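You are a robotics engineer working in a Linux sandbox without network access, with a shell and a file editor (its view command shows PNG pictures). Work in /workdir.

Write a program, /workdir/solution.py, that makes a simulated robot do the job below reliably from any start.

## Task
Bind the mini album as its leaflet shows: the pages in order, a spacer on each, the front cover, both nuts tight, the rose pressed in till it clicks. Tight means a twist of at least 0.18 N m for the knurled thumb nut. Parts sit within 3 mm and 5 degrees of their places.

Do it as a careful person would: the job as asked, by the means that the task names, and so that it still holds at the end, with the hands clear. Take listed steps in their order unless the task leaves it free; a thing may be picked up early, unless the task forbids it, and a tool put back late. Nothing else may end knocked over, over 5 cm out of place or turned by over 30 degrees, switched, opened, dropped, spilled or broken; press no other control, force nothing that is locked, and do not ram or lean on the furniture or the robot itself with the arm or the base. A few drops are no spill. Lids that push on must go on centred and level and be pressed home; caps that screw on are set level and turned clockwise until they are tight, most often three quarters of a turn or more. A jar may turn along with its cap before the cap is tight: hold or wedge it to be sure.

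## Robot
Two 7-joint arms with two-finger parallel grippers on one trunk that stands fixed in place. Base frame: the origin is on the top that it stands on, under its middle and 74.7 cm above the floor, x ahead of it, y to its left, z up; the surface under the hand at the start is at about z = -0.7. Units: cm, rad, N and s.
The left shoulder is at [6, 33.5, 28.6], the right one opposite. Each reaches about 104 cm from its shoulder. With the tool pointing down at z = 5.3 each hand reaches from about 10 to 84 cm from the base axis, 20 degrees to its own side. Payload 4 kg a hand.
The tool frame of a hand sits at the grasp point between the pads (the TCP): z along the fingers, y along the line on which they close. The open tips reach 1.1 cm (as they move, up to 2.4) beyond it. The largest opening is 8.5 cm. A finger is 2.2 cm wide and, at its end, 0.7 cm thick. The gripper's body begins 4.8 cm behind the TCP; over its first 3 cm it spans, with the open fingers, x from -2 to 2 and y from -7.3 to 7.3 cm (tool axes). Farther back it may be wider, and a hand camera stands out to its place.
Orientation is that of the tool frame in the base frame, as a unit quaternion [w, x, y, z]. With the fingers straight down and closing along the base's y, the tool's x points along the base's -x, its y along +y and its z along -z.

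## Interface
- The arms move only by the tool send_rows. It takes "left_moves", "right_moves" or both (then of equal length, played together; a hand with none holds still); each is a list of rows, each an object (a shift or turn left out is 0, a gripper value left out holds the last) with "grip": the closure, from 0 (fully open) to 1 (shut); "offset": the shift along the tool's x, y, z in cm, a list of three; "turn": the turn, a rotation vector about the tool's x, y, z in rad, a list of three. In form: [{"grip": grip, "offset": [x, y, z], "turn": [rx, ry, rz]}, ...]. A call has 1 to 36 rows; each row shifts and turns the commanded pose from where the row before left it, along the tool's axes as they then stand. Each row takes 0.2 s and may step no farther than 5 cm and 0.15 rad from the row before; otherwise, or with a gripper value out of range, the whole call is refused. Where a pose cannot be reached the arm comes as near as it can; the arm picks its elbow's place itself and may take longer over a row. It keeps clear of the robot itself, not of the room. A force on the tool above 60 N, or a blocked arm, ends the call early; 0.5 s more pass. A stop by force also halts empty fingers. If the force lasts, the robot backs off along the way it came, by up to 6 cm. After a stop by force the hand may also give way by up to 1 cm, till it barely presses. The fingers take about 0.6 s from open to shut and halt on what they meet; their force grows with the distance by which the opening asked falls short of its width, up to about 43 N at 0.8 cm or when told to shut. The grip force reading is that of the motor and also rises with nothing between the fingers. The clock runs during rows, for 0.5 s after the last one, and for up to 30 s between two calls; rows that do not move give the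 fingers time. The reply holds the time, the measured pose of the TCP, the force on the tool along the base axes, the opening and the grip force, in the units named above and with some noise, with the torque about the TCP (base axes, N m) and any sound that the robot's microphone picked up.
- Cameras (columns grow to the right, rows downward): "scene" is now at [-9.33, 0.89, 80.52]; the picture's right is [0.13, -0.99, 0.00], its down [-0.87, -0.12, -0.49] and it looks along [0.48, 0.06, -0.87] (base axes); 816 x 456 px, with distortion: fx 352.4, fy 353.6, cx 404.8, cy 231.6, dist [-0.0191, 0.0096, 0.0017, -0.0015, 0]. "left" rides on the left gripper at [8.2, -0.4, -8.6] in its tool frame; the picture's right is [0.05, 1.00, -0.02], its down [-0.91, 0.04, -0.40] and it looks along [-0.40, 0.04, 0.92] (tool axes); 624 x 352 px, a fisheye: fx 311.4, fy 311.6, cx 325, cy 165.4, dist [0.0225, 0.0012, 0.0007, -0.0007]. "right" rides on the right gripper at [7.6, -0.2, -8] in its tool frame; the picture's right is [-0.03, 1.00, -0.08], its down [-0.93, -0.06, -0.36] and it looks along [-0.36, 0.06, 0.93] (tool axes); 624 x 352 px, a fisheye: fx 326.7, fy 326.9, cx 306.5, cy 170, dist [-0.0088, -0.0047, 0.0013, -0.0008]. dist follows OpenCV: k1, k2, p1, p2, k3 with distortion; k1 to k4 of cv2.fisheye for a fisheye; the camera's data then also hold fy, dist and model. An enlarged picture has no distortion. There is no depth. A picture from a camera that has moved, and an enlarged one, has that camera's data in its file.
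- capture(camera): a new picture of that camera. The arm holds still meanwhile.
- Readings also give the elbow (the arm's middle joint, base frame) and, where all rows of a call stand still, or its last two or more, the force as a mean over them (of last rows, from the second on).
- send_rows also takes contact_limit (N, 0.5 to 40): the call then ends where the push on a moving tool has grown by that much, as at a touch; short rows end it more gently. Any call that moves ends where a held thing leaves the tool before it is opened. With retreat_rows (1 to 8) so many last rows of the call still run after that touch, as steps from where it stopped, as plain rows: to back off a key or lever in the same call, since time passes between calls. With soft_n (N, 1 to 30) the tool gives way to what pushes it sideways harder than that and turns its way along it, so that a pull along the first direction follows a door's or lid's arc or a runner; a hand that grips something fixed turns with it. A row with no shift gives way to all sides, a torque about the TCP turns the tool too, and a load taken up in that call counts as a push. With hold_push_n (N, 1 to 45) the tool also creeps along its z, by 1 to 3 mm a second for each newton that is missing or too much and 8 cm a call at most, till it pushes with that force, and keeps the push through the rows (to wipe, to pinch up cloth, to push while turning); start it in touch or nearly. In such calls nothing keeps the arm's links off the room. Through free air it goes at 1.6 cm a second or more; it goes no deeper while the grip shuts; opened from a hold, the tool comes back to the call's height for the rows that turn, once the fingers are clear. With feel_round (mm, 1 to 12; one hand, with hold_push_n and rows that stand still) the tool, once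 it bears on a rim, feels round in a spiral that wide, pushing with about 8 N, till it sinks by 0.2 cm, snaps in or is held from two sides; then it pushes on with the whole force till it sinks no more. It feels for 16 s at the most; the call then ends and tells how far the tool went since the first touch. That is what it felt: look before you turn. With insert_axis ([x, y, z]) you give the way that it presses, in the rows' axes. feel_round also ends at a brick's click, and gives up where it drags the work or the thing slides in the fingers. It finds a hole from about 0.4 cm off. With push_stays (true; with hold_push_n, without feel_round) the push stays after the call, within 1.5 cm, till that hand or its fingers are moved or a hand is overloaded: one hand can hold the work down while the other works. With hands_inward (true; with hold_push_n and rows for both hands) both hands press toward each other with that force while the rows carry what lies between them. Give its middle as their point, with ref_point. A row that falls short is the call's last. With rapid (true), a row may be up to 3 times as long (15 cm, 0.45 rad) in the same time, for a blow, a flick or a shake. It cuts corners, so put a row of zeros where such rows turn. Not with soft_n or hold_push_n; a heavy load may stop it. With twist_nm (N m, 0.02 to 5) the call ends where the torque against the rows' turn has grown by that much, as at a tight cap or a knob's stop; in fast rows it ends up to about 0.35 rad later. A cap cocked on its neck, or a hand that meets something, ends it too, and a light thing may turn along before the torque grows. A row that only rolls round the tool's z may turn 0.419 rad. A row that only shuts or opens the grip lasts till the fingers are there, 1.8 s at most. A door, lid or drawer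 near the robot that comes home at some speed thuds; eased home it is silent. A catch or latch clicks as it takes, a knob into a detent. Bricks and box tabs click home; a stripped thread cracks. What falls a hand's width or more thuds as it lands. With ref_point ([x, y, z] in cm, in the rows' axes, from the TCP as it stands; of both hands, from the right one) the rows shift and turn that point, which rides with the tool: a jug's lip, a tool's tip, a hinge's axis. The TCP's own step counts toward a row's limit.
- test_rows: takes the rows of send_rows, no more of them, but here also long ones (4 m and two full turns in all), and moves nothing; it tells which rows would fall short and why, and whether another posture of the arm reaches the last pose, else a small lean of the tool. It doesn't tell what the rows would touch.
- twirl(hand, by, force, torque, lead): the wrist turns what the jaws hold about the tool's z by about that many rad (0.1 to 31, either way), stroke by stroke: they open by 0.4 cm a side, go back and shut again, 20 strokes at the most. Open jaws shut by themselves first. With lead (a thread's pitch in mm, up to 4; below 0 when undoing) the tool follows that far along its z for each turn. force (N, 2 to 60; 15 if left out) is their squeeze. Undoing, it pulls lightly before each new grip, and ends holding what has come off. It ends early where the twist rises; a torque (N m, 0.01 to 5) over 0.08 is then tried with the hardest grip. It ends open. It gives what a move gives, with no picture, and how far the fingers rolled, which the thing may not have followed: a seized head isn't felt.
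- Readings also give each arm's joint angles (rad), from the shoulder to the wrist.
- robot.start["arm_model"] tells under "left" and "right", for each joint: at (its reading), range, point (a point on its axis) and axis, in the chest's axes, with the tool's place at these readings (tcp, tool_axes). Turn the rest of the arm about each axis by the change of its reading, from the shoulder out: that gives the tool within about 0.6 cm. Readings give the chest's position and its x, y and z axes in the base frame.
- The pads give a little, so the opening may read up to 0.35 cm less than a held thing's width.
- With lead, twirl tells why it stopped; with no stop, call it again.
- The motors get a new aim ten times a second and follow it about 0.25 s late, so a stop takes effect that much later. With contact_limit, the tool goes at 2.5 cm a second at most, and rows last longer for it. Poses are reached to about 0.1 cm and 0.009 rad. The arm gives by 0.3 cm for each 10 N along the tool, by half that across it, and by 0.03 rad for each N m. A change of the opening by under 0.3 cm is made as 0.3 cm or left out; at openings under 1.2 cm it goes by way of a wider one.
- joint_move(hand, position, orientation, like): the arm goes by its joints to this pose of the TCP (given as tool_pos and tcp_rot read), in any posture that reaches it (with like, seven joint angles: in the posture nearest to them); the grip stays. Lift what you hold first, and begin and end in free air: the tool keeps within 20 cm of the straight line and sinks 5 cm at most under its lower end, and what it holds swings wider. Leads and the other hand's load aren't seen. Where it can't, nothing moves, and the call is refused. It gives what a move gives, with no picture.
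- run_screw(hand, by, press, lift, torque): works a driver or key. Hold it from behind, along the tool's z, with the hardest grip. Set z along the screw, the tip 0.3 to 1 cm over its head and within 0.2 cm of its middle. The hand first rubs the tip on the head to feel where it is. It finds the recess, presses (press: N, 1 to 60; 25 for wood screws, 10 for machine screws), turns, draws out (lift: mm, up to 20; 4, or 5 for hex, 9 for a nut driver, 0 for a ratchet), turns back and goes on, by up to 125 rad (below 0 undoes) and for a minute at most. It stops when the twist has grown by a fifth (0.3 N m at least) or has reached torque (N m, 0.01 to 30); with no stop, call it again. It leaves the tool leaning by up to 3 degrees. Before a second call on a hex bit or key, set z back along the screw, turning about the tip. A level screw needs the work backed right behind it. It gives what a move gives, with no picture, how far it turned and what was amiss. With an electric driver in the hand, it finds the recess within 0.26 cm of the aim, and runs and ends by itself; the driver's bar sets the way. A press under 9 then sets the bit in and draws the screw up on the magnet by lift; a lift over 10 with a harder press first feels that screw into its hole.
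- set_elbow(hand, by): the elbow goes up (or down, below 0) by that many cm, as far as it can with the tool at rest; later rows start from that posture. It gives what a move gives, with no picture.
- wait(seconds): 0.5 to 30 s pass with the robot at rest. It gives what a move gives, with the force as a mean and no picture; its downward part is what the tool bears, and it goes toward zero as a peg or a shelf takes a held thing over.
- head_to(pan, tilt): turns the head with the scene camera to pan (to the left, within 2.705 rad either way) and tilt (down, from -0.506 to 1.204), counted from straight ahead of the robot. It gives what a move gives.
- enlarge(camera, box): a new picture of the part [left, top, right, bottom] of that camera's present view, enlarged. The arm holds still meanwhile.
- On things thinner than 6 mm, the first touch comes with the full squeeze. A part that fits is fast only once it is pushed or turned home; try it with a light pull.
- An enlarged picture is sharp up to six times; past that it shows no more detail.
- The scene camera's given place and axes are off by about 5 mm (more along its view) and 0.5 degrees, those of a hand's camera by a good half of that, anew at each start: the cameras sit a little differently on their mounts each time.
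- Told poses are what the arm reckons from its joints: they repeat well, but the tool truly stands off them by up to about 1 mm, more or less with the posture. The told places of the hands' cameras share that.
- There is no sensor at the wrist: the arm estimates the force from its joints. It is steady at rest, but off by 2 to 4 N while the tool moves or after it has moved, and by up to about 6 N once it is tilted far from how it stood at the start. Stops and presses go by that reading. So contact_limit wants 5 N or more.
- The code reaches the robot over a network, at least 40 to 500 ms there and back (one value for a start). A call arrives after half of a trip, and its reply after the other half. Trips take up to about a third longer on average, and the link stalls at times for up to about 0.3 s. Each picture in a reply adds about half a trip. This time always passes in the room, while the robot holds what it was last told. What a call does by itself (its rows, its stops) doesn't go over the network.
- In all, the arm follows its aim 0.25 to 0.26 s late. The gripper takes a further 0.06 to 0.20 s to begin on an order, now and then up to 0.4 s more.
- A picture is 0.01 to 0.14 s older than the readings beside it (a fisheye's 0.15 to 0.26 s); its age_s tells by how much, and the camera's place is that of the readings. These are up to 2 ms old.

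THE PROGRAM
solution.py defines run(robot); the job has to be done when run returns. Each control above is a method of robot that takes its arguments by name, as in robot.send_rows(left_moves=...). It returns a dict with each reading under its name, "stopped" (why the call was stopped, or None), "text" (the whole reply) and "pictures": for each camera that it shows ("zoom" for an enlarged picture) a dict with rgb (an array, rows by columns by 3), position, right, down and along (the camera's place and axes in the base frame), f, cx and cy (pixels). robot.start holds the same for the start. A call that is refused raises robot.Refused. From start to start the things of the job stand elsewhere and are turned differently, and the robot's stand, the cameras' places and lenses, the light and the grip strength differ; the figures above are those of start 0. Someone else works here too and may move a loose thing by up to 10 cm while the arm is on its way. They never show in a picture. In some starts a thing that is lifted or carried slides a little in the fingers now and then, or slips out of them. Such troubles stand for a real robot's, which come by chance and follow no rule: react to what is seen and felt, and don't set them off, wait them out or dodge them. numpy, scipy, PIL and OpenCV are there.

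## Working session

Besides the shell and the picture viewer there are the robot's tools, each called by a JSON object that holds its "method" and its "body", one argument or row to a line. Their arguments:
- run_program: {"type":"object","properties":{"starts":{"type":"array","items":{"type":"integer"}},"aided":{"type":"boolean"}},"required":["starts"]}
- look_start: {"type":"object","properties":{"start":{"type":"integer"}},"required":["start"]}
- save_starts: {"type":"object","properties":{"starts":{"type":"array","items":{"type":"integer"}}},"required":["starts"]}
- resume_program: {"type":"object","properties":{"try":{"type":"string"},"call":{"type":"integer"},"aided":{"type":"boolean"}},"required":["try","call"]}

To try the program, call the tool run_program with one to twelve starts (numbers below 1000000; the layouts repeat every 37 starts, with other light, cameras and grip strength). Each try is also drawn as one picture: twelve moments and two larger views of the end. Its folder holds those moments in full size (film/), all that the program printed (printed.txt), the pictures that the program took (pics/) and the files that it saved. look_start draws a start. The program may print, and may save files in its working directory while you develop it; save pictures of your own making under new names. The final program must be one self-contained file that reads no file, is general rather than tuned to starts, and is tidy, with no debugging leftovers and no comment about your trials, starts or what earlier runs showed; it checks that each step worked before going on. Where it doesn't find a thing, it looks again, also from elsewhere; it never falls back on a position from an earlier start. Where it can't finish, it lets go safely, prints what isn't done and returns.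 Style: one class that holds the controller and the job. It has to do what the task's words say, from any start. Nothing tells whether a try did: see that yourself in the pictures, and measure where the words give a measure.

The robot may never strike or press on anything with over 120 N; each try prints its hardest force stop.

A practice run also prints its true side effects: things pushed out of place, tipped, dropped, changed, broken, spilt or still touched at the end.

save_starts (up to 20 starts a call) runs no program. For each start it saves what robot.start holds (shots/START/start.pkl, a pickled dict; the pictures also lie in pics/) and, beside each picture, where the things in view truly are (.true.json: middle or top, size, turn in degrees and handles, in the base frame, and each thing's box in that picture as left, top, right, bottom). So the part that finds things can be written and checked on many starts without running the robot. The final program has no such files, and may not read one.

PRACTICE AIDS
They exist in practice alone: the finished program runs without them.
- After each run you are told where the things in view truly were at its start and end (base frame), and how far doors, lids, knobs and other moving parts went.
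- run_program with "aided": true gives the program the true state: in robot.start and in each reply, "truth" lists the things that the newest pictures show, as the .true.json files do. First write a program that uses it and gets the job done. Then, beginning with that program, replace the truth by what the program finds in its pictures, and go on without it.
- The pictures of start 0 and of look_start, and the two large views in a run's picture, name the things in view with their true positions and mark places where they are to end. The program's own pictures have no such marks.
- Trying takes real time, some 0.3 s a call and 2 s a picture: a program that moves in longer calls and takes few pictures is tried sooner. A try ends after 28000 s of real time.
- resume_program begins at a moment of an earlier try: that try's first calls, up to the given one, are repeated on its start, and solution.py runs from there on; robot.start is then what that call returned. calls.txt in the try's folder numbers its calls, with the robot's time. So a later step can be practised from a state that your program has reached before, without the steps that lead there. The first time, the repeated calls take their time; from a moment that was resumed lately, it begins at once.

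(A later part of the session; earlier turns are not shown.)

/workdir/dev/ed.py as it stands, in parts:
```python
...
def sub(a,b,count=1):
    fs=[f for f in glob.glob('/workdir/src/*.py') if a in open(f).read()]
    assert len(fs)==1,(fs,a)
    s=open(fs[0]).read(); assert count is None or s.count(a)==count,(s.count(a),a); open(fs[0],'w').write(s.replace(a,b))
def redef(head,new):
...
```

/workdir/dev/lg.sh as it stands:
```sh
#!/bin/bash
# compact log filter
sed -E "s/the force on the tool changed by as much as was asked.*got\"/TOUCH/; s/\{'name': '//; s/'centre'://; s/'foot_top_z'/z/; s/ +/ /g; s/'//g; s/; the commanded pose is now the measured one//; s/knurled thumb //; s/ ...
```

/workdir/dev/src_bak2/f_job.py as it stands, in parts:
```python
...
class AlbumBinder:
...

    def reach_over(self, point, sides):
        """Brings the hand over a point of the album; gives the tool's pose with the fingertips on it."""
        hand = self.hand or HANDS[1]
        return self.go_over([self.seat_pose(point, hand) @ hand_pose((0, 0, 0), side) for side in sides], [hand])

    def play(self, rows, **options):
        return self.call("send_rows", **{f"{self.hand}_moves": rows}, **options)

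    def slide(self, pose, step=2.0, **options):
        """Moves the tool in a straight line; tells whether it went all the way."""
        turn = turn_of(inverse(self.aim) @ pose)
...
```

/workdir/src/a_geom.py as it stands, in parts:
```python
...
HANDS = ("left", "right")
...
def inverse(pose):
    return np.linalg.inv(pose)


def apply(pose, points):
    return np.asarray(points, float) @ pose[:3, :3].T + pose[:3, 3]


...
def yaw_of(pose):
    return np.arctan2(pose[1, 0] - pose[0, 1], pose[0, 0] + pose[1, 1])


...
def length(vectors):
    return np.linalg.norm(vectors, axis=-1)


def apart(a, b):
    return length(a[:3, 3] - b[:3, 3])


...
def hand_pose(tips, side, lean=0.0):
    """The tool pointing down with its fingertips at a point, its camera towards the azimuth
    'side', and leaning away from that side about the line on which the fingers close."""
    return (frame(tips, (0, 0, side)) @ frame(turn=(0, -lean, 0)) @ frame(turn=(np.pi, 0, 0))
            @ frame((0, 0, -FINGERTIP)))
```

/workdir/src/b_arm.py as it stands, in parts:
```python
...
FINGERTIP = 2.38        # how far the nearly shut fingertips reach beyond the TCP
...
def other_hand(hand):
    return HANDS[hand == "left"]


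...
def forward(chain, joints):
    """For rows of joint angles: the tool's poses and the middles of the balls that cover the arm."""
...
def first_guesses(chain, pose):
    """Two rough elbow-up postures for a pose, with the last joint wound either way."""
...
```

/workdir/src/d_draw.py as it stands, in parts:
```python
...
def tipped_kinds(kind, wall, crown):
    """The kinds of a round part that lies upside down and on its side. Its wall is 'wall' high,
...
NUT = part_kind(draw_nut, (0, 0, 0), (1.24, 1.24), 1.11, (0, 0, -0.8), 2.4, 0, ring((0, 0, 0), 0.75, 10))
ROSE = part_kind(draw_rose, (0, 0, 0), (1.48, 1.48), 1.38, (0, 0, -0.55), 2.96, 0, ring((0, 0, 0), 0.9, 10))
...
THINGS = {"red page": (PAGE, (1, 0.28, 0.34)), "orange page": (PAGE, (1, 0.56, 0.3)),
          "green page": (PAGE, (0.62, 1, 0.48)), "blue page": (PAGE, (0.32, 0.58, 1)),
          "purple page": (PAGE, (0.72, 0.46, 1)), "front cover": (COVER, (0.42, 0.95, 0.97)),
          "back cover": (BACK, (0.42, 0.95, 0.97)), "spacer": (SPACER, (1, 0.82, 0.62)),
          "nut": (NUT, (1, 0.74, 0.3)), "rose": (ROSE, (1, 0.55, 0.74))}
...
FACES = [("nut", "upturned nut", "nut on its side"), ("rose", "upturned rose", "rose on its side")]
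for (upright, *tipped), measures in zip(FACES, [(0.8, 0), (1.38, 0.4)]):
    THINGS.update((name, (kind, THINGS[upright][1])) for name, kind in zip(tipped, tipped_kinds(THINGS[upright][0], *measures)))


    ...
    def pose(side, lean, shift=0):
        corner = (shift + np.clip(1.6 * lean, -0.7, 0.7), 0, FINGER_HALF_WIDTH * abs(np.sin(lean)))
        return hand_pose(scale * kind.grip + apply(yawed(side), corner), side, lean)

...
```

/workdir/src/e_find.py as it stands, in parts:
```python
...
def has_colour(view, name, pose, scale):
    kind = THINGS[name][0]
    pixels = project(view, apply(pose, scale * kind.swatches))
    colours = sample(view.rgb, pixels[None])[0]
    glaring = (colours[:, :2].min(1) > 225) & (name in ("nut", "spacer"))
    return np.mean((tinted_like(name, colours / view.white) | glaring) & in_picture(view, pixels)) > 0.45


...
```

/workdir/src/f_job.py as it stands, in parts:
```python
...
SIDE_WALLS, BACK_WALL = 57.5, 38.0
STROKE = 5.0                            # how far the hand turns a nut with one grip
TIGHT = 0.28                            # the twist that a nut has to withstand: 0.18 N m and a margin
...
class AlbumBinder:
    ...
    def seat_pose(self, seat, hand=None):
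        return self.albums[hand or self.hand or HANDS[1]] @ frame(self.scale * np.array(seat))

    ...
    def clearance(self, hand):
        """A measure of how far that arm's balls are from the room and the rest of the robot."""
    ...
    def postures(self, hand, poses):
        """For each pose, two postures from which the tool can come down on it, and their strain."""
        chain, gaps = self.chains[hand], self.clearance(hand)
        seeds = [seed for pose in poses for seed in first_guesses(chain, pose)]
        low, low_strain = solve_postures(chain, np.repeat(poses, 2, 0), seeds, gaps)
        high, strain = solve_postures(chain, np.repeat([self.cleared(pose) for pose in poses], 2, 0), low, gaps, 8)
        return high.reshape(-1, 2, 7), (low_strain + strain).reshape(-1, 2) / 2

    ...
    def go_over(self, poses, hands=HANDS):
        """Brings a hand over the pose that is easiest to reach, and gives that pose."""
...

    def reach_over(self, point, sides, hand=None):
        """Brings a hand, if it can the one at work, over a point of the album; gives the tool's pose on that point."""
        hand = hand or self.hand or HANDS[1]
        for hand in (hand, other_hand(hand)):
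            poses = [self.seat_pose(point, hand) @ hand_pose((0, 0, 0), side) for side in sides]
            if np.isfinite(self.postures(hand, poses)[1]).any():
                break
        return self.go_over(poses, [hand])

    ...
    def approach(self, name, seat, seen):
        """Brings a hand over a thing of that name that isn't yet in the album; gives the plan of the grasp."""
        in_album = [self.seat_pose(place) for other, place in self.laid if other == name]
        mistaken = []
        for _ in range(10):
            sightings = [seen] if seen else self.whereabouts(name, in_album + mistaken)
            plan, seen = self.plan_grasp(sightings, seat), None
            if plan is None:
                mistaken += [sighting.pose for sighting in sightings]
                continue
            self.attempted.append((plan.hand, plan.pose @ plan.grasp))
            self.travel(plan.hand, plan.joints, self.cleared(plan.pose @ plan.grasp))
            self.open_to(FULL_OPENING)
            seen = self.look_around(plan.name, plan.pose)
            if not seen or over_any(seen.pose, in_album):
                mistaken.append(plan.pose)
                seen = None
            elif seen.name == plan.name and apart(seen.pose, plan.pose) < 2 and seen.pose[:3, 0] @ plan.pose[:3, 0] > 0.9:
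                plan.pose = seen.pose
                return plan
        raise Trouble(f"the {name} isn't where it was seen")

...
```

```bash
cd /workdir && tail -c +29001 src/f_*.py
```

```text
ress_on(self, point, force, rubs=()):
        """Presses on a point of the album with the shut fingertips; gives how far above it they stopped."""
        pose = self.reach_over(point, (0, np.pi))
        self.open_to(0)
        self.lower((self.aim - pose)[2, 3] + 0.5)
        pressed = raised(self.aim, -0.15)
        for rub in rubs:
            self.slide(frame((*rub, 0)) @ pressed, 0.1)
        self.push(force)
        height = (self.aim - pose)[2, 3]
        self.slide(self.cleared(raised(self.aim, 3)))
        return height

    def lay_in(self, name, seat):
        """Fetches a thing of that name and leaves it on the posts, as far down as it goes."""
        off = self.inspect(name, seat) if self.offered else None
        if off is None or off[2, 3] > HANGING:
            self.fetch(name, seat, None if off is None else Sighting(self.seat_pose(seat) @ off, 1, name))
            self.thread(seat)
            self.release()
            off = self.inspect(name, seat)
        if off is None:
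            raise Trouble(f"the {name} isn't on the posts")
        if off[2, 3] > HANGING and self.press_on(seat, 6, 2.5 * NUDGES[2:]) > 0.2:
            raise Trouble(f"the {name} doesn't go all the way down")
        self.laid.append((name, seat))

    # ------------------------------------------------------------ the nuts

    def twist(self):
        return self.now[f"{self.hand}_ft_torque"][2]

    def is_tight(self, free):
        """Nips the nut with a firm grip; the twist that it bears is what ends when the fingers open."""
        self.open_to(free)
        for angle in (0.027, 0.035, 0.045, 0.06, 0.1):
            self.roll(0, angle)
            if self.opening() < NUT.width - 0.6:
                raise Trouble("the fingers don't find the nut")
            held = self.twist()
            self.open_to(free)
            held -= self.twist()
            if not 0.1 < held < TIGHT:
                break
        return held >= TIGHT

    def tighten(self, seat):
        """Turns the nut on that post clockwise, stroke by stroke, till it is tight."""
        off = self.inspect("nut", seat)
        if off is not None and length(off[:2, 3]) > 0.2:
            self.shift_album(off)
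        free_run = 0 if off is None else (off[2, 3] - 0.1) * 2 * np.pi / PITCH
        towards = self.seat_pose(seat)[:3, 3] - self.chains[self.hand or HANDS[1]].points[1]
        middle = np.arctan2(towards[1], towards[0]) - yaw_of(self.bench)
        tool = self.reach_over(seat - (0, 0, 0.68), [middle])
        light, free = self.scale * NUT.width + np.array([-0.3, 0.9])
        self.open_to(free)
        if self.lower((self.aim - tool)[2, 3]) > 0.2:
            raise Trouble("the fingers don't get round the nut")
        wound = 0.0
        for _ in range(20):
            if free_run <= 0 and self.is_tight(free):
                break
            if wound > -STROKE / 4:
                wound += self.roll(free, -STROKE / 2 - wound)
            turned = self.roll(light, STROKE / 2 - wound)
            wound, free_run = wound + turned, free_run - turned
        else:
            raise Trouble("the nut doesn't come tight")
        self.slide(self.cleared(self.aim))
        self.roll(free, -wound)
        off = self.inspect("nut", seat)
        if off is None or off[2, 3] > 0.25:
            raise Trouble("the nut isn't down on the cover")

    # ------------------------------------------------------------ the rose

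    def enter_bezel(self, cover_seat):
        """Brings the rose over the cover's bezel and pushes it in."""
        on_rim = frame(self.scale * (BEZEL + (0, 0, BEZEL_HEIGHT + ROSE.thickness)))
        self.carry_beside(self.seat_pose(cover_seat) @ on_rim)
        cover = self.look_at("front cover", self.seat_pose(cover_seat), 0.05, (0.3, 0.3, 0.05, 0.05))
        if not cover:
            raise Trouble("the bezel isn't to be seen")
        self.line_up(cover.pose @ on_rim)
        if self.lower(HOVER + 0.8) > 0.55 and not self.clicked:
            self.play([{}] * 5, hold_push_n=10, feel_round=3, insert_axis=(-self.aim[2, :3]).tolist())
            self.aim = self.tool()
            if (cover.pose @ on_rim - self.aim @ self.load.hold)[2, 3] < 0.25 and not self.clicked:
                raise Trouble("the rose doesn't go into the bezel")
        self.push(FIRM)

    def press_rose(self, cover_seat):
        seat = cover_seat + BEZEL + (0, 0, BEZEL_HEIGHT + ROSE.thickness - 0.6)
        if not self.offered or self.inspect("rose", seat, 0.4) is None:
            self.fetch("rose", seat)
            self.enter_bezel(cover_seat)
            self.release()
            if self.inspect("rose", seat, 0.4) is None:
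                raise Trouble("the rose isn't in the bezel")
        if not self.clicked:
            self.press_on(seat + (0, 0, 0.4), FIRM)
        if not self.clicked:
            raise Trouble("the rose hasn't clicked")

    # ------------------------------------------------------------ going on after trouble

    def back_off(self):
        """Lifts the hand clear, and puts back what it still holds."""
        if not self.hand:
            return
        if not self.load:
            self.open_to(self.opening() + 1)
        self.aim = self.tool()
        self.slide(self.cleared(self.aim), 1.0)
        if self.load:
            self.put_down(self.load.home)

    def persist(self, step, *arguments):
        """Tries a step till it has worked."""
        self.last_seen, self.attempted, self.offered, self.clicked = None, [], False, False
        for attempt in range(ATTEMPTS):
            try:
                if attempt:
                    self.back_off()
                return step(*arguments)
            except Trouble as trouble:
                if attempt == ATTEMPTS - 1:
                    raise
                print(f"Trying again: {trouble}.")

    def stand_clear(self):
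        for _ in range(3):
            try:
                self.back_off()
                return self.park()
            except Trouble as trouble:
                print(f"The hand isn't clear yet: {trouble}.")

    # ------------------------------------------------------------ the whole job

    def steps(self, order):
        """What is to be done, in turn: the words for each step, its method and its arguments."""
        steps, top = [], np.zeros(3)
        for name in [*(name for page in order for name in (page, "spacer")), "front cover"]:
            top = top + (0, 0, THINGS[name][0].thickness)
            steps.append((f"laying in the {name}", self.lay_in, name, top))
        nuts = list(zip(("first", "second"), top + HOLES + (0, 0, NUT.thickness)))
        for which, seat in nuts:
            steps.append((f"setting on the {which} nut", self.lay_in, "nut", seat + (0, 0, NUT_RISE)))
            steps.append((f"tightening the {which} nut", self.tighten, seat))
        steps += [(f"trying the {which} nut again", self.tighten, seat) for which, seat in nuts]
        return steps + [("pressing in the rose", self.press_rose, top)]

    def bind(self):
        to_do = [("the whole job",)]
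        try:
            to_do = self.steps(self.persist(self.survey))
            while to_do:
                self.persist(*to_do[0][1:])
                to_do.pop(0)
            print("The album is bound.")
        except Trouble as trouble:
            print(f"Giving up, as {trouble}. Not done: {', '.join(words for words, *_ in to_do)}.")
        self.stand_clear()


def run(robot):
    AlbumBinder(robot).bind()
```

```bash
cd /workdir && cat dev/ed.py dev/mk.py dev/hook.py dev/e1.py dev/full.py | head -230; cat dev/show.py; ls runs | tail -12
```

```text
import glob
def sub(a,b,count=1):
    fs=[f for f in glob.glob('/workdir/src/*.py') if a in open(f).read()]
    assert len(fs)==1,(fs,a)
    s=open(fs[0]).read(); assert count is None or s.count(a)==count,(s.count(a),a); open(fs[0],'w').write(s.replace(a,b))
def redef(head,new):
    "replaces the function or method that starts with head"
    fs=[f for f in glob.glob('/workdir/src/*.py') if head in open(f).read()]
    assert len(fs)==1,(fs,head)
    L=open(fs[0]).read().split('\n'); I=[i for i,l in enumerate(L) if head in l]; assert len(I)==1,head; i=I[0]
    ind=len(L[i])-len(L[i].lstrip()); j=i+1
    while j<len(L) and (not L[j].strip() or len(L[j])-len(L[j].lstrip())>ind): j+=1
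    if new.strip():
        while not L[j-1].strip(): j-=1
        L[i:j]=new.strip('\n').split('\n')
    else: del L[i:j]
    open(fs[0],'w').write('\n'.join(L))
import sys,glob,base64,re
src=''.join(open(f).read() for f in sorted(glob.glob('/workdir/src/[a-z]_*.py')))
if len(sys.argv)>1:
    st='None'
    if len(sys.argv)>2: st=repr((int(re.findall(r'state_(\d+)',sys.argv[2])[0]),base64.b64encode(open(sys.argv[2],'rb').read())))
    src+=open('/workdir/dev/hook.py').read()+'STATE = '+st+'\n'+open(sys.argv[1]).read()
open('/workdir/solution.py','w').write(src); compile(src,'solution.py','exec')


# ================= development hooks
import pickle, time, base64, functools
np.set_printoptions(precision=3, suppress=True, linewidth=200)
_LOG = open('log.txt', 'w'); _S = SimpleNamespace(calls=0, pics=0, depth=0, b=None, store=[])
def log(*a): print('%4d %6.1f' % (_S.calls, _S.b.now['time_s']), ' ' * _S.depth, *a, file=_LOG, flush=True)
def P(p, ref=None):
    if p is None: return 'None'
    if ref is not None: p = inverse(ref) @ p
    return '%s %s' % (np.round(p[:3, 3], 2), np.round(turn_of(p), 3))
def wrap(name, after=None, before=None):
    if not hasattr(AlbumBinder, name): return
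    f = getattr(AlbumBinder, name)
    def g(self, *a, **k):
        if before: before(self, *a, **k)
        try: r = f(self, *a, **k)
        except Trouble as t:
            if not getattr(t, 'seen', 0): t.seen = 1; log('TROUBLE in', name, t)
            raise
        if after: after(self, r, *a, **k)
        return r
    setattr(AlbumBinder, name, g)
def _call(self, r, control, **k):
    _S.calls += 1
    ex = [l for l in r['text'].split('\n') if not l.startswith(('left_', 'right_', 'chest', 'head', 'time_s')) and 'joints allow' not in l]
    if ex and control not in ('enlarge', 'capture', 'head_to'): log(control, [e[:230] for e in ex], self.hand and self.now[self.hand + '_ft_force'])
def _look(self, v, camera, *a, **k):
    v.id = _S.pics; _S.pics += 1
    pic = dict(self.now['pictures']['zoom']); cv2.imwrite('v%03d.png' % v.id, pic.pop('rgb')[:, :, ::-1])
    _S.store.append(dict(pic=pic, camera=camera, corr=self.corrections[camera], white=self.whites[camera], scale=self.scale, call=_S.calls,
                         tool=self.hand and self.tool(), opening=self.hand and self.opening(), fits=[], truth=self.now.get('truth'), albums=dict(self.albums)))
_fit = fit
_KN = {id(v): k for k, v in list(globals().items()) if isinstance(v, SimpleNamespace) and hasattr(v, 'draw')}
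_KN.update({id(THINGS[n][0]): n for f in FACES for n in f[1:]})
def fit(view, kind, pose, *a, **k):
    r = _fit(view, kind, pose, *a, **k)
    _S.store[view.id]['fits'].append((_KN[id(kind)], r[0], float(r[1]), pose))
    if _KN[id(kind)] in ('POSTS',) and (len(_S.store[view.id]['fits'])<2 or r[1]>0.55): log('fit v%d' % view.id, _KN[id(kind)], '%.2f' % r[1], P(r[0], pose))
    return r
def shares(): return [round(f[2], 2) for f in _S.store[-1]['fits']]
wrap('call', _call); wrap('look', _look)
wrap('look_at', lambda s, r, name, guess, *a, **k: log('look_at v%d' % (_S.pics - 1), name, shares(), P(r and r.pose, guess), '| album:', P(r and r.pose, s.albums[s.hand])))
wrap('look_around', lambda s, r, name, guess: log('look_at v%d' % (_S.pics - 1), r.name if r else name, shares(), P(r and r.pose, guess), '| album:', P(r and r.pose, s.albums[s.hand]), 'MOVED face' if r and r.name != name else ''))
wrap('plan_grasp', lambda s, r, poses, *a, **k: log('plan NONE', [(p.name, P(p.pose)) for p in poses]) if r is None else log('plan', len(poses), 'FORCED turn of ' + r.name if THINGS[r.name][0].tipped else '', r.hand, 'cost %.1f side %.2f lean %.2f shift %.1f turn %.2f' % (r.cost, np.arctan2(r.grasp[1,0],r.grasp[0,0]), np.arcsin(r.grasp[2,0]), r.grasp[0,3]-s.scale*THINGS[r.name][0].grip[0], r.turn), P(r.pose, s.albums[r.hand])))
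wrap('lower', lambda s, r, d, *a, **k: log('lower %.2f short %.2f' % (d, r), s.now[s.hand + '_ft_force'], 'err', (s.tool() - s.aim)[:3, 3]))
wrap('open_to', lambda s, r, o: o == 0 and log('shut', s.opening(), s.now[s.hand + '_grip_force'], s.now[s.hand + '_ft_force']))
wrap('swing', lambda s, r, q, *a: np.abs(s.joints() - q).max() > 0.25 and log('swing off', s.joints() - q))
wrap('read_leaflet', lambda s, r: log(r))
wrap('find_album', lambda s, r: log('album', P(s.bench), s.scale))
wrap('calibrate', lambda s, r: [log('cal', h, P(s.corrections[h]), P(s.albums[h]), '%.4f' % s.scale, s.whites[h]) for h in HANDS])
def checkpoint(b, tag):
    log('==== checkpoint', tag, 'cpu %.0f' % time.process_time())
    d = {k: v for k, v in b.__dict__.items() if k not in ('robot', 'view', 'now', 'lenses')}
    if b.load: d['load'] = SimpleNamespace(**{**b.load.__dict__, 'kind': None})
    d['now'] = {k: v for k, v in b.now.items() if k not in ('pictures', 'truth')}
    d['lenses'] = {c: SimpleNamespace(**{**l.__dict__, 'rgb': l.rgb[:, :, :0], 'hidden': None}) for c, l in b.lenses.items()}
    pickle.dump(d, open('state_%d.pkl' % _S.calls, 'wb'))
def binder(robot, state=None):
    if state is None: b = AlbumBinder(robot)
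    else:
        b = AlbumBinder.__new__(AlbumBinder); b.__dict__.update(pickle.loads(base64.b64decode(state[1]))); b.robot = robot
        b.now.update(robot.start); _S.calls = state[0]
        if b.load: b.load.kind = THINGS[b.load.name][0]
    _S.b = b
    return b
def run(robot):
    try: experiment(binder(robot, STATE))
    finally: pickle.dump(_S.store, open('store.pkl', 'wb'))
def truths(b, *names):
    for t in b.now.get('truth', []):
        if t['name'].startswith(names): log('   truth', {k: v for k, v in t.items() if k not in ('box', 'size')})
def _truths(b):
    T=[t for t in b.now.get('truth',[]) if t['name'].startswith(('knurl','album front','resin')) and t['centre'][2]>b.bench[2,3]+3]
    return [(t['name'][:5],t['centre'],t['yaw'],t['foot_top_z'],t['tilt']) for t in T]
def _roll(b,r,o,a):
    h=b.hand; log('roll %.1f %.2f -> %.2f'%(o,a,r),'q7 %.2f q3 %.2f'%(b.joints()[6],b.joints()[2]),'w',b.opening(),b.now[h+'_grip_force'],'F',b.now[h+'_ft_force'],'Tz',b.twist(),'tips',np.round(apply(inverse(b.albums[h])@b.tool(),(0,0,FINGERTIP)),2),'room %.1f'%b.clearance(h)(forward(b.chains[h],b.joints())[1]).min())
wrap('roll',_roll)
wrap('is_tight',lambda b,r,*a: log('is_tight',r,b.twist()))
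wrap('push',lambda b,r,*a,**k: log('push',a,k,b.now[b.hand+'_ft_force'],'tips',np.round(apply(inverse(b.albums[b.hand])@b.tool(),(0,0,FINGERTIP)),2),b.clicked))
wrap('release',lambda b,r: abs((b.tool()-b.aim)[2,3])>0.15 and log('AIM OFF',(b.tool()-b.aim)[:3,3]))
wrap('inspect',lambda b,r,name,seat,*a: (name in('nut','rose') or r is None) and log('inspect',name,P(r),_truths(b)))
wrap('press_on',lambda b,r,*a: log('push: press_on',a,'%.2f'%r))
_n=[0]
wrap('thread',lambda b,r,*a: _n[0]>1 and log('catch: threaded at try',_n[0]),lambda b,*a: _n.__setitem__(0,0))
wrap('line_up',lambda b,r,g: (_n.__setitem__(0,_n[0]+1), log('lined up',P(b.tool()@b.load.hold,g))))
def experiment(b):
    if STATE is None: b.order=b.persist(b.survey); b.k=0
    steps=b.steps(b.order)
    try:
        for b.k in range(b.k,len(steps)):
            if SKIP(b.k,steps[b.k][0]): continue
            checkpoint(b,'%d %s %s'%(b.k,steps[b.k][0],time.strftime('%H:%M:%S')))
            b.persist(*steps[b.k][1:])
    except Trouble as t: log('GIVING UP',t); print('GIVING UP',t)
    checkpoint(b,'end '+time.strftime('%H:%M:%S')); b.stand_clear()
def _truths(b):
    T=[t for t in b.now.get('truth',[]) if t['name'].startswith(('knurl','album front','resin')) and t['centre'][2]>b.bench[2,3]+3]
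    return [(t['name'][:5],t['centre'],t['yaw'],t['foot_top_z'],t['tilt']) for t in T]
def _roll(b,r,o,a):
    h=b.hand; log('roll %.1f %.2f -> %.2f'%(o,a,r),'q7 %.2f q3 %.2f'%(b.joints()[6],b.joints()[2]),'w',b.opening(),b.now[h+'_grip_force'],'F',b.now[h+'_ft_force'],'Tz',b.twist(),'tips',np.round(apply(inverse(b.albums[h])@b.tool(),(0,0,FINGERTIP)),2),'room %.1f'%b.clearance(h)(forward(b.chains[h],b.joints())[1]).min())
wrap('roll',_roll)
wrap('is_tight',lambda b,r,*a: log('is_tight',r,b.twist()))
wrap('push',lambda b,r,*a,**k: log('push',a,k,b.now[b.hand+'_ft_force'],'tips',np.round(apply(inverse(b.albums[b.hand])@b.tool(),(0,0,FINGERTIP)),2),b.clicked))
wrap('release',lambda b,r: abs((b.tool()-b.aim)[2,3])>0.15 and log('AIM OFF',(b.tool()-b.aim)[:3,3]))
wrap('inspect',lambda b,r,name,seat,*a: (name in('nut','rose') or r is None) and log('inspect',name,P(r),_truths(b)))
wrap('press_on',lambda b,r,*a: log('push: press_on',a,'%.2f'%r))
_n=[0]
wrap('thread',lambda b,r,*a: _n[0]>1 and log('catch: threaded at try',_n[0]),lambda b,*a: _n.__setitem__(0,0))
wrap('line_up',lambda b,r,g: (_n.__setitem__(0,_n[0]+1), log('lined up',P(b.tool()@b.load.hold,g))))
def experiment(b):
    if STATE is None: b.order=b.persist(b.survey); b.k=0
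    steps=b.steps(b.order)
    try:
        for b.k in range(b.k,len(steps)):
            if SKIP(b.k,steps[b.k][0]): continue
            checkpoint(b,'%d %s %s'%(b.k,steps[b.k][0],time.strftime('%H:%M:%S')))
            b.persist(*steps[b.k][1:])
    except Trouble as t: log('GIVING UP',t); print('GIVING UP',t)
    checkpoint(b,'end '+time.strftime('%H:%M:%S')); b.stand_clear()
SKIP=lambda k,w: False
exec(open('/workdir/dev/lib.py').read())
def load_view(run,i,st=None):
    st=st or pickle.load(open(run+'/store.pkl','rb')); e=st[i]
    v=view_of({**e['pic'],'rgb':cv2.imread(run+'/v%03d.png'%i)[:,:,::-1]},e['corr'],e['white'])
    if e['camera']!='scene': v.hidden=behind_fingers(v,e['tool'],e['opening'])
    return v,e
if __name__=='__main__' and len(sys.argv)>3:
    run=glob.glob('/workdir/runs/'+sys.argv[1])[-1]; size=int(sys.argv[2]); st=pickle.load(open(run+'/store.pkl','rb')); ims=[]
    for a in sys.argv[3:]:
        v,e=load_view(run,int(a)%len(st),st); F=sorted(e['fits'],key=lambda f:-f[2])[:1]
        im=overlay(v,[((THINGS[f[0]][0] if f[0] in THINGS else globals()[f[0]]),f[1],e['scale']) for f in F]); k=size/im.shape[1]
        im=cv2.resize(im,None,fx=k,fy=k,interpolation=cv2.INTER_AREA); cv2.putText(im,a+' '+' '.join('%.2f'%f[2] for f in F),(3,16),0,.55,(255,255,0),2); ims.append(im)
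    tile(ims,min(len(ims),1600//size))
019_start50
019_start56
019_start58
019_start66
020_start102
020_start105
020_start50
020_start56
020_start75
020_start79
020_start83
020_start95
```

```bash
cd /workdir && cat dev/lib.py dev/odd.py; nproc; ls runs/020_start83 | head -20
```

```text
import sys,time,glob; sys.path.insert(0,'/workdir/dev')
from cam import truth,start,pickle,matframe
exec(''.join(open(f).read() for f in sorted(glob.glob('/workdir/src/[a-z]_*.py'))))
np.set_printoptions(precision=3,suppress=True,linewidth=170)
def true_album(s):
    c,R,sc=matframe(s%37); M=frame(c); M[:3,:3]=R; return M@frame((-1.85*sc,0,0.3)),sc
def tile(ims,cols):
    H=max(i.shape[0] for i in ims);W=max(i.shape[1] for i in ims); M=np.zeros((-(-len(ims)//cols)*H,cols*W,3),np.uint8)
    for k,i in enumerate(ims): M[k//cols*H:k//cols*H+i.shape[0],k%cols*W:k%cols*W+i.shape[1]]=np.clip(i,0,255)
    cv2.imwrite('/workdir/dev/a.png',M[:,:,::-1])
NAMES={'red page':'red album','orange page':'orange album','green page':'green album','blue page':'blue album','purple page':'purple album','front cover':'album front','spacer':'spine spacer','nut':'knurled','rose':'resin'}
def true_poses(s,name,T=None):
    kind=THINGS[name][0]; sc=matframe(s%37)[2]; out=[]
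    for t in (T or truth(s%37)):
        if t['name'].startswith(NAMES[name]):
            c=np.array(t['centre'],float); c[2]=t['foot_top_z'][0]+kind.thickness*sc
            out.append(frame(c,(0,0,np.radians(t['yaw']+90)))@frame(-sc*kind.middle))
    return out
def overlay(view,items,k=1):
    im=cv2.resize(np.clip(view.rgb,0,255).astype(np.uint8),None,fx=k,fy=k)
    for kind,pose,sc in items:
        e=drawn_edges(view,kind,pose,sc)
        for p in project(view,apply(pose,e[:,:3])):
            if np.abs(p).max()<5000: cv2.circle(im,tuple(np.round(((p+.5)*k-.5)*16).astype(int).tolist()),16,(255,0,255),-1,cv2.LINE_AA,4)
    return im
"prints the unusual lines of logs"
import sys,re,glob,subprocess,ast
import numpy as np
for pat in sys.argv[1:]:
  for run in sorted(glob.glob('/workdir/runs/'+pat)):
    out=['--- '+run.split('/')[-1]]; step=''; shown=''; held=False; t0=0
    for l in open(run+'/log.txt'):
        l=l.rstrip(); odd=False
        if 'checkpoint' in l:
            t=float(l.split()[1])
            if step and t-t0>(125 if 'tightening' in step else 75): out.append('  (%s took %.0f s)'%(step,t-t0))
            t0=t; step=re.sub(r' \d\d:.*','',l.split('checkpoint')[1]).replace('laying in the ',''); held=False
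            if 'end' in step: out.append(l)
            continue
        if re.search('TROUBLE|GIVING|AIM OFF|None|NONE|heard|left the tool|push|is_tight True|FORCED|MOVED|catch',l): odd=True
        m=re.search(r'look_at v\d+ ([a-z ]+) (\[.*?\]) \[(.*?)\] \[(.*?)\]',l)
        if m:
            sh=max(ast.literal_eval(m[2])); d=np.array(m[3].split(),float); r=np.array(m[4].split(),float)
            if sh<{'rose':0.55,'front cover':0.75,'nut':0.78}.get(m[1],0.87): odd=True
            if held and m[1]!='front cover' and (np.abs(d).max()>(0.3 if 'page' in m[1] else 0.15) or np.abs(r).max()>0.03) or np.abs(r[:2]).max()>0.05: odd=True
        if re.search(r'  shut',l): held=True
        m=re.search(r'lower ([\d.]+) short ([-\d.]+)',l)
        if m and float(m[2])>(0.4 if re.search('nut|rose',step) else 0.1): odd=True
        m=re.search(r'POSTS ([\d.]+)',l)
        if m and float(m[1])<0.7: odd=True
        m=re.search(r'cost ([\d.]+)',l)
        if m and float(m[1])>14: odd=True
        if 'stopped' in l and 'as much as was asked' not in l: odd=True
        if odd:
            if shown!=step: out.append(' #'+step); shown=step
            out.append(l)
    print(subprocess.run(['/workdir/dev/lg.sh','165'],input='\n'.join(out),text=True,capture_output=True).stdout,end='')
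2
calls.txt
film
film.png
log.txt
pics
printed.txt
solution.py
state_128.pkl
state_161.pkl
state_193.pkl
state_226.pkl
state_275.pkl
state_307.pkl
state_339.pkl
state_373.pkl
state_405.pkl
state_448.pkl
state_504.pkl
state_538.pkl
state_54.pkl
```

```bash
cd /workdir && cat > /tmp/e.py <<'EOF'
exec(open('/workdir/dev/ed.py').read())
sub('''for (upright, *tipped), measures in zip(FACES, [(0.8, 0), (1.38, 0.4)]):
    THINGS.update((name, (kind, THINGS[upright][1])) for name, kind in zip(tipped, tipped_kinds(THINGS[upright][0], *measures)))
''','''THINGS.update({name: (kind, THINGS[names[0]][1])
               for names, kinds in zip(FACES, (tipped_kinds(NUT, 0.8, 0), tipped_kinds(ROSE, 1.38, 0.4)))
               for name, kind in zip(names[1:], kinds)})
''')
sub('''            elif seen.name == plan.name and apart(seen.pose, plan.pose) < 2 and seen.pose[:3, 0] @ plan.pose[:3, 0] > 0.9:
''','''            elif (seen.name == plan.name and apart(seen.pose, plan.pose) < 2
                  and seen.pose[:3, 0] @ plan.pose[:3, 0] > 0.9):
''')
sub('''(name in ("nut", "spacer"))''','''("nut" in name or name == "spacer")''')
sub('''        towards = self.seat_pose(seat)[:3, 3] - self.chains[self.hand or HANDS[1]].points[1]
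        middle = np.arctan2(towards[1], towards[0]) - yaw_of(self.bench)
        tool = self.reach_over(seat - (0, 0, 0.68), [middle])
''','''        towards = {hand: (self.seat_pose(seat)[:3, 3] - self.chains[hand].points[1])[:2] for hand in HANDS}
        hand = max(HANDS, key=lambda hand: min(length(towards[hand]), ELBOW_ROOM) + (hand == self.hand))
        middle = np.arctan2(*towards[hand][::-1]) - yaw_of(self.bench)
        tool = self.go_over([self.seat_pose(seat - (0, 0, 0.68), hand) @ hand_pose((0, 0, 0), middle)], [hand])
''')
sub('''STROKE = 5.0 ''','''ELBOW_ROOM = 32.0                       # an arm turns its hand freely from this far off its shoulder on
STROKE = 5.0 ''')
redef('    def reach_over(','''
    def reach_over(self, point, sides):
        """Brings a hand, if it can the one at work, over a point of the album; gives the tool's pose on that point."""
        first = self.hand or HANDS[1]
        for hand in (first, other_hand(first)):
            poses = [self.seat_pose(point, hand) @ hand_pose((0, 0, 0), side) for side in sides]
            if np.isfinite(self.postures(hand, poses)[1]).any():
                break
        return self.go_over(poses, [hand])
''')
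EOF
python3 /tmp/e.py; for r in runs/020_*; do echo $r; grep -h "cal right" $r/log.txt | cut -c1-150; grep -h "roll" $r/log.txt | awk '{print $NF}' | sort -n | sed -n '1p;$p' | tr '\n' ' '; grep -A12 "checkpoint 11" $r/log.txt | grep -m1 plan | cut -c1-80; done; ls dev
```

```text
runs/020_start102
  59  106.9  cal right [0.3  0.01 0.34] [ 0.002 -0.    -0.002] [26.21 18.79  0.19] [0.    0.    0.141] 1.0493 [213.395 208.807 186.791]
-10.3 7.1  431  678.8  plan 2 right cost 3.4 side 0.00 lean 0.00 shift 0.0 turn 0.00 [ -2.
runs/020_start105
  59   94.6  cal right [ 0.23 -0.12  0.03] [ 0.    -0.002  0.004] [35.55  6.91  0.55] [ 0.     0.    -0.179] 1.0582 [201.618 205.439 188.608]
-5.7 7.0  441  617.6  plan 2 left cost 5.7 side 0.79 lean 0.00 shift -0.0 turn 0.00 [ -3.
runs/020_start50
  60  100.8  cal right [0.25 0.02 0.17] [-0.002  0.007  0.001] [29.27 16.28  0.08] [0.   0.   0.01] 1.0072 [215.944 196.35  174.32 ]
runs/020_start56
  59   94.3  cal right [ 0.33  0.   -0.26] [0.004 0.006 0.002] [33.71 11.49  0.72] [ 0.     0.    -0.169] 1.0030 [240.474 237.834 187.119]
-4.3 7.4  421  586.4  plan 2 left cost 3.7 side 0.79 lean 0.00 shift -0.0 turn 0.00 [ -2.
runs/020_start75
  56  102.2  cal right [0.34 0.1  0.37] [-0.005  0.    -0.001] [ 30.84 -14.35   0.3 ] [ 0.    0.   -0.21] 1.0288 [221.865 223.344 184.265]
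0.3 7.3  471  773.9  plan 2 right cost 3.5 side 0.79 lean 0.00 shift -0.0 turn 3.14 [  0
runs/020_start79
  59  108.9  cal right [ 0.05 -0.26  0.22] [-0.003 -0.003 -0.003] [29.38 12.81  1.01] [ 0.     0.    -0.067] 1.0648 [213.899 205.357 169.271]
-3.7 7.0  419  673.1  plan 2 left cost 5.4 side 0.79 lean 0.00 shift -0.0 turn 0.00 [ -4.
runs/020_start83
  54   93.0  cal right [ 0.31 -0.1  -0.12] [-0.001 -0.001  0.001] [29.09 22.41  0.95] [0.    0.    0.155] 1.0143 [219.665 208.66  173.897]
-7.9 7.3  450  642.7  plan 2 left cost 3.3 side 0.79 lean 0.00 shift -0.0 turn 0.00 [ -6.
runs/020_start95
  59  100.6  cal right [ 0.25 -0.05  0.11] [ 0.001  0.006 -0.   ] [26.88 19.36  0.57] [0.    0.    0.148] 1.0111 [221.053 212.563 181.206]
-9.5 7.4  448  682.8  plan 2 right cost 3.3 side -1.57 lean 0.00 shift 0.0 turn 1.57 [  1
C0.pkl
C0r.pkl
CL.pkl
CR.pkl
a.png
b.png
base.py
c1.py
c2.py
c3.py
c4.py
c5.py
cam.py
dims.py
e1.py
e2.py
ed.py
f1.py
f2.py
f3.py
f4.py
f5.py
full.py
hook.py
k1.py
l1.py
lg.sh
lib.py
m.png
m.py
mk.py
mont.py
nonut.py
o.py
odd.py
q.py
show.py
src_bak1
src_bak2
t.py
t2.py
t3.py
t4.py
x1.py
```

```bash
cd /workdir && sed -n '470,474p' runs/020_start95/calls.txt | cut -c1-400; grep -h "roll" runs/020_start95/log.txt | cut -c1-170 | sed -n '1,8p;24,32p'; grep -h roll runs/020_start102/log.txt | awk '$NF<-3' | cut -c1-170 | head -4
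```

```text
470 714.5 s send_rows
471 715.7 s wait
472 715.8 s enlarge
473 716.9 s send_rows
474 718.0 s send_rows
 485  735.5  roll 3.3 -2.50 -> -2.50 q7 1.94 q3 -0.92 w 3.4 0.1 F [-2.5, 0.4, -0.8] Tz 0.02 tips [-3.22  0.    5.89] room 4.5
 486  740.7  roll 2.1 5.00 -> 5.00 q7 -1.81 q3 1.16 w 2.32 15.6 F [-1.3, -1.3, -1.9] Tz 0.01 tips [-3.28 -0.    5.8 ] room -8.4
 487  745.8  roll 3.3 -5.00 -> -5.00 q7 1.87 q3 -1.05 w 3.36 0.5 F [-0.3, 1.2, -0.7] Tz -0.06 tips [-3.21  0.09  5.92] room 4.5
 488  751.0  roll 2.1 5.00 -> 5.00 q7 -1.90 q3 0.96 w 2.36 23.6 F [0.6, 1.2, -1.6] Tz -0.03 tips [-3.3  -0.    5.73] room -9.5
 489  756.1  roll 3.3 -5.00 -> -5.00 q7 1.85 q3 -1.07 w 3.36 0.0 F [-0.3, 0.8, -0.8] Tz 0.05 tips [-3.19  0.01  5.84] room 4.4
 490  761.6  roll 2.1 5.00 -> 5.00 q7 -1.82 q3 1.13 w 2.36 12.4 F [-1.2, 0.8, -0.8] Tz -0.09 tips [-3.3   0.02  5.78] room -8.0
 491  766.6  roll 3.3 -5.00 -> -5.00 q7 1.81 q3 -1.16 w 3.4 0.0 F [-0.8, 1.0, -0.8] Tz 0.06 tips [-3.22  0.02  5.84] room 4.4
 492  772.2  roll 2.1 5.00 -> 5.00 q7 -1.87 q3 1.02 w 2.32 16.9 F [-1.5, 1.9, -1.1] Tz 0.02 tips [-3.27  0.02  5.81] room -9.2
 575  932.6  roll 2.1 5.00 -> 5.00 q7 1.36 q3 -1.31 w 2.4 20.9 F [-1.8, 2.2, -0.2] Tz 0.1 tips [3.31 0.02 5.79] room 4.4
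 576  937.4  roll 3.3 -5.00 -> -5.00 q7 -1.84 q3 0.77 w 3.32 0.0 F [-1.5, -1.7, -0.4] Tz 0.12 tips [ 3.25 -0.01  5.84] room 4.3
 577  942.2  roll 2.1 5.00 -> 5.00 q7 1.40 q3 -1.26 w 2.4 19.2 F [-1.4, 1.4, -0.3] Tz 0.0 tips [3.31 0.02 5.76] room 4.3
 578  947.0  roll 3.3 -5.00 -> -5.00 q7 -1.98 q3 0.59 w 3.32 0.0 F [-3.0, 0.9, -0.2] Tz 0.21 tips [3.25 0.06 5.86] room 4.4
 579  951.9  roll 2.1 5.00 -> 5.00 q7 1.28 q3 -1.41 w 2.4 26.2 F [0.0, 2.6, -1.6] Tz 0.05 tips [3.32 0.02 5.82] room 4.4
 580  957.0  roll 3.3 -5.00 -> -5.00 q7 -1.92 q3 0.68 w 3.32 0.0 F [-0.7, 2.3, -0.9] Tz 0.03 tips [ 3.26 -0.    5.85] room 4.4
 581  961.8  roll 2.1 5.00 -> 5.00 q7 1.34 q3 -1.33 w 2.4 25.4 F [-1.8, 1.1, 0.0] Tz 0.08 tips [3.27 0.03 5.83] room 4.4
 582  966.8  roll 3.3 -5.00 -> -5.00 q7 -2.09 q3 0.47 w 3.32 0.0 F [-0.7, -0.2, -1.0] Tz 0.26 tips [3.27 0.02 5.86] room 4.3
 583  971.7  roll 2.1 5.00 -> 5.00 q7 1.30 q3 -1.38 w 2.44 26.1 F [-1.8, 2.0, 0.6] Tz 0.08 tips [3.31 0.03 5.8 ] room 4.4
 469  739.4  roll 2.2 5.00 -> 5.00 q7 -1.82 q3 1.08 w 2.44 16.7 F [1.5, -2.3, 0.3] Tz 0.05 tips [-3.38 -0.    6.06] room -9.2
 471  750.2  roll 2.2 5.00 -> 5.00 q7 -1.91 q3 0.91 w 2.44 16.1 F [-2.1, 0.5, 0.4] Tz 0.05 tips [-3.38  0.01  6.01] room -10.1
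 473  760.6  roll 2.2 5.00 -> 5.00 q7 -1.87 q3 1.00 w 2.48 17.6 F [-2.4, -1.2, 3.0] Tz -0.01 tips [-3.36  0.02  6.06] room -10.3
 475  771.1  roll 2.2 5.00 -> 5.00 q7 -1.82 q3 1.08 w 2.48 17.9 F [0.3, -1.3, -0.9] Tz 0.16 tips [-3.4  -0.03  6.03] room -9.2
```

```bash
cd /workdir && cat > dev/k2.py <<'EOF'
exec(open('/workdir/dev/lib.py').read())
for run,hand,cases in (('020_start95','right',[(1.16,-1.81),(0.96,-1.9),(-1.1,1.85)]),('020_start102','right',[(1.0,-1.87)]),('020_start105','left',[(1.2,-1.8),(-1.2,1.8)]),('020_start105','right',[(1.2,-1.8),(-1.2,1.8)]),('020_start75','left',[(1.2,-1.8),(-1.2,1.8)]),('020_start75','right',[(1.2,-1.8),(-1.2,1.8)])):
    d=pickle.load(open(sorted(glob.glob('runs/%s/state_*.pkl'%run))[0],'rb')); b=AlbumBinder.__new__(AlbumBinder); b.__dict__.update(d); ch=b.chains[hand]
    tip=b.seat_pose((-3.23,0,5.8),hand)[:3,3]
    for q3,q7 in cases:
        def f(q):
            T=forward(ch,q)[0][0]; return np.r_[apply(T,(0,0,FINGERTIP))-tip,30*(T[:3,2]-(0,0,-1)),30*(q[2]-q3),30*(q[6]-q7)]
        q=least_squares(f,first_guesses(ch,hand_pose(tip,0.5))[0]).x; B=forward(ch,q)[1]; g=b.clearance(hand)(B)[0]
        print(run,hand,q3,'dist %.0f'%length((tip-ch.points[1])[:2]),'ball',g.argmin(),'%.1f'%g.min(),B[0,g.argmin()].round(),'elbow',B[0,2].round(),'in bench',apply(inverse(b.bench),B[0,2]).round())
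EOF
python3 dev/k2.py
```

```text
020_start95 right 1.16 dist 55 ball 2 -8.4 [-2.  3. 49.] elbow [-2.  3. 49.] in bench [-31.  -7.  49.]
020_start95 right 0.96 dist 55 ball 2 -9.4 [ 1.  1. 53.] elbow [ 1.  1. 53.] in bench [-28.  -9.  52.]
020_start95 right -1.1 dist 55 ball 12 4.4 [22. 22. 13.] elbow [34. -9. 49.] in bench [  3. -24.  49.]
020_start102 right 1.0 dist 54 ball 2 -10.1 [-0.  1. 52.] elbow [-0.  1. 52.] in bench [-29.  -8.  52.]
020_start105 left 1.2 dist 37 ball 2 -2.7 [ 7.  4. 59.] elbow [ 7.  4. 59.] in bench [-27.  -3.  58.]
020_start105 left -1.2 dist 37 ball 13 4.4 [31.  4. 14.] elbow [37. 34. 57.] in bench [-3. 32. 56.]
020_start105 right 1.2 dist 49 ball 2 -6.8 [ 4.  2. 52.] elbow [ 4.  2. 52.] in bench [-30.  -5.  52.]
020_start105 right -1.2 dist 49 ball 12 4.4 [31. 11. 14.] elbow [ 40. -21.  51.] in bench [  9. -21.  50.]
020_start75 left 1.2 dist 51 ball 2 -7.7 [ 0. -3. 50.] elbow [ 0. -3. 50.] in bench [-32.  10.  50.]
020_start75 left -1.2 dist 51 ball 13 4.4 [ 26. -17.  13.] elbow [38. 15. 49.] in bench [ 1. 35. 48.]
020_start75 right 1.2 dist 30 ball 2 -1.2 [ 7. -8. 63.] elbow [ 7. -8. 63.] in bench [-25.   6.  62.]
020_start75 right -1.2 dist 30 ball 12 4.4 [ 26. -11.  13.] elbow [ 33. -37.  60.] in bench [  7. -16.  60.]
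```

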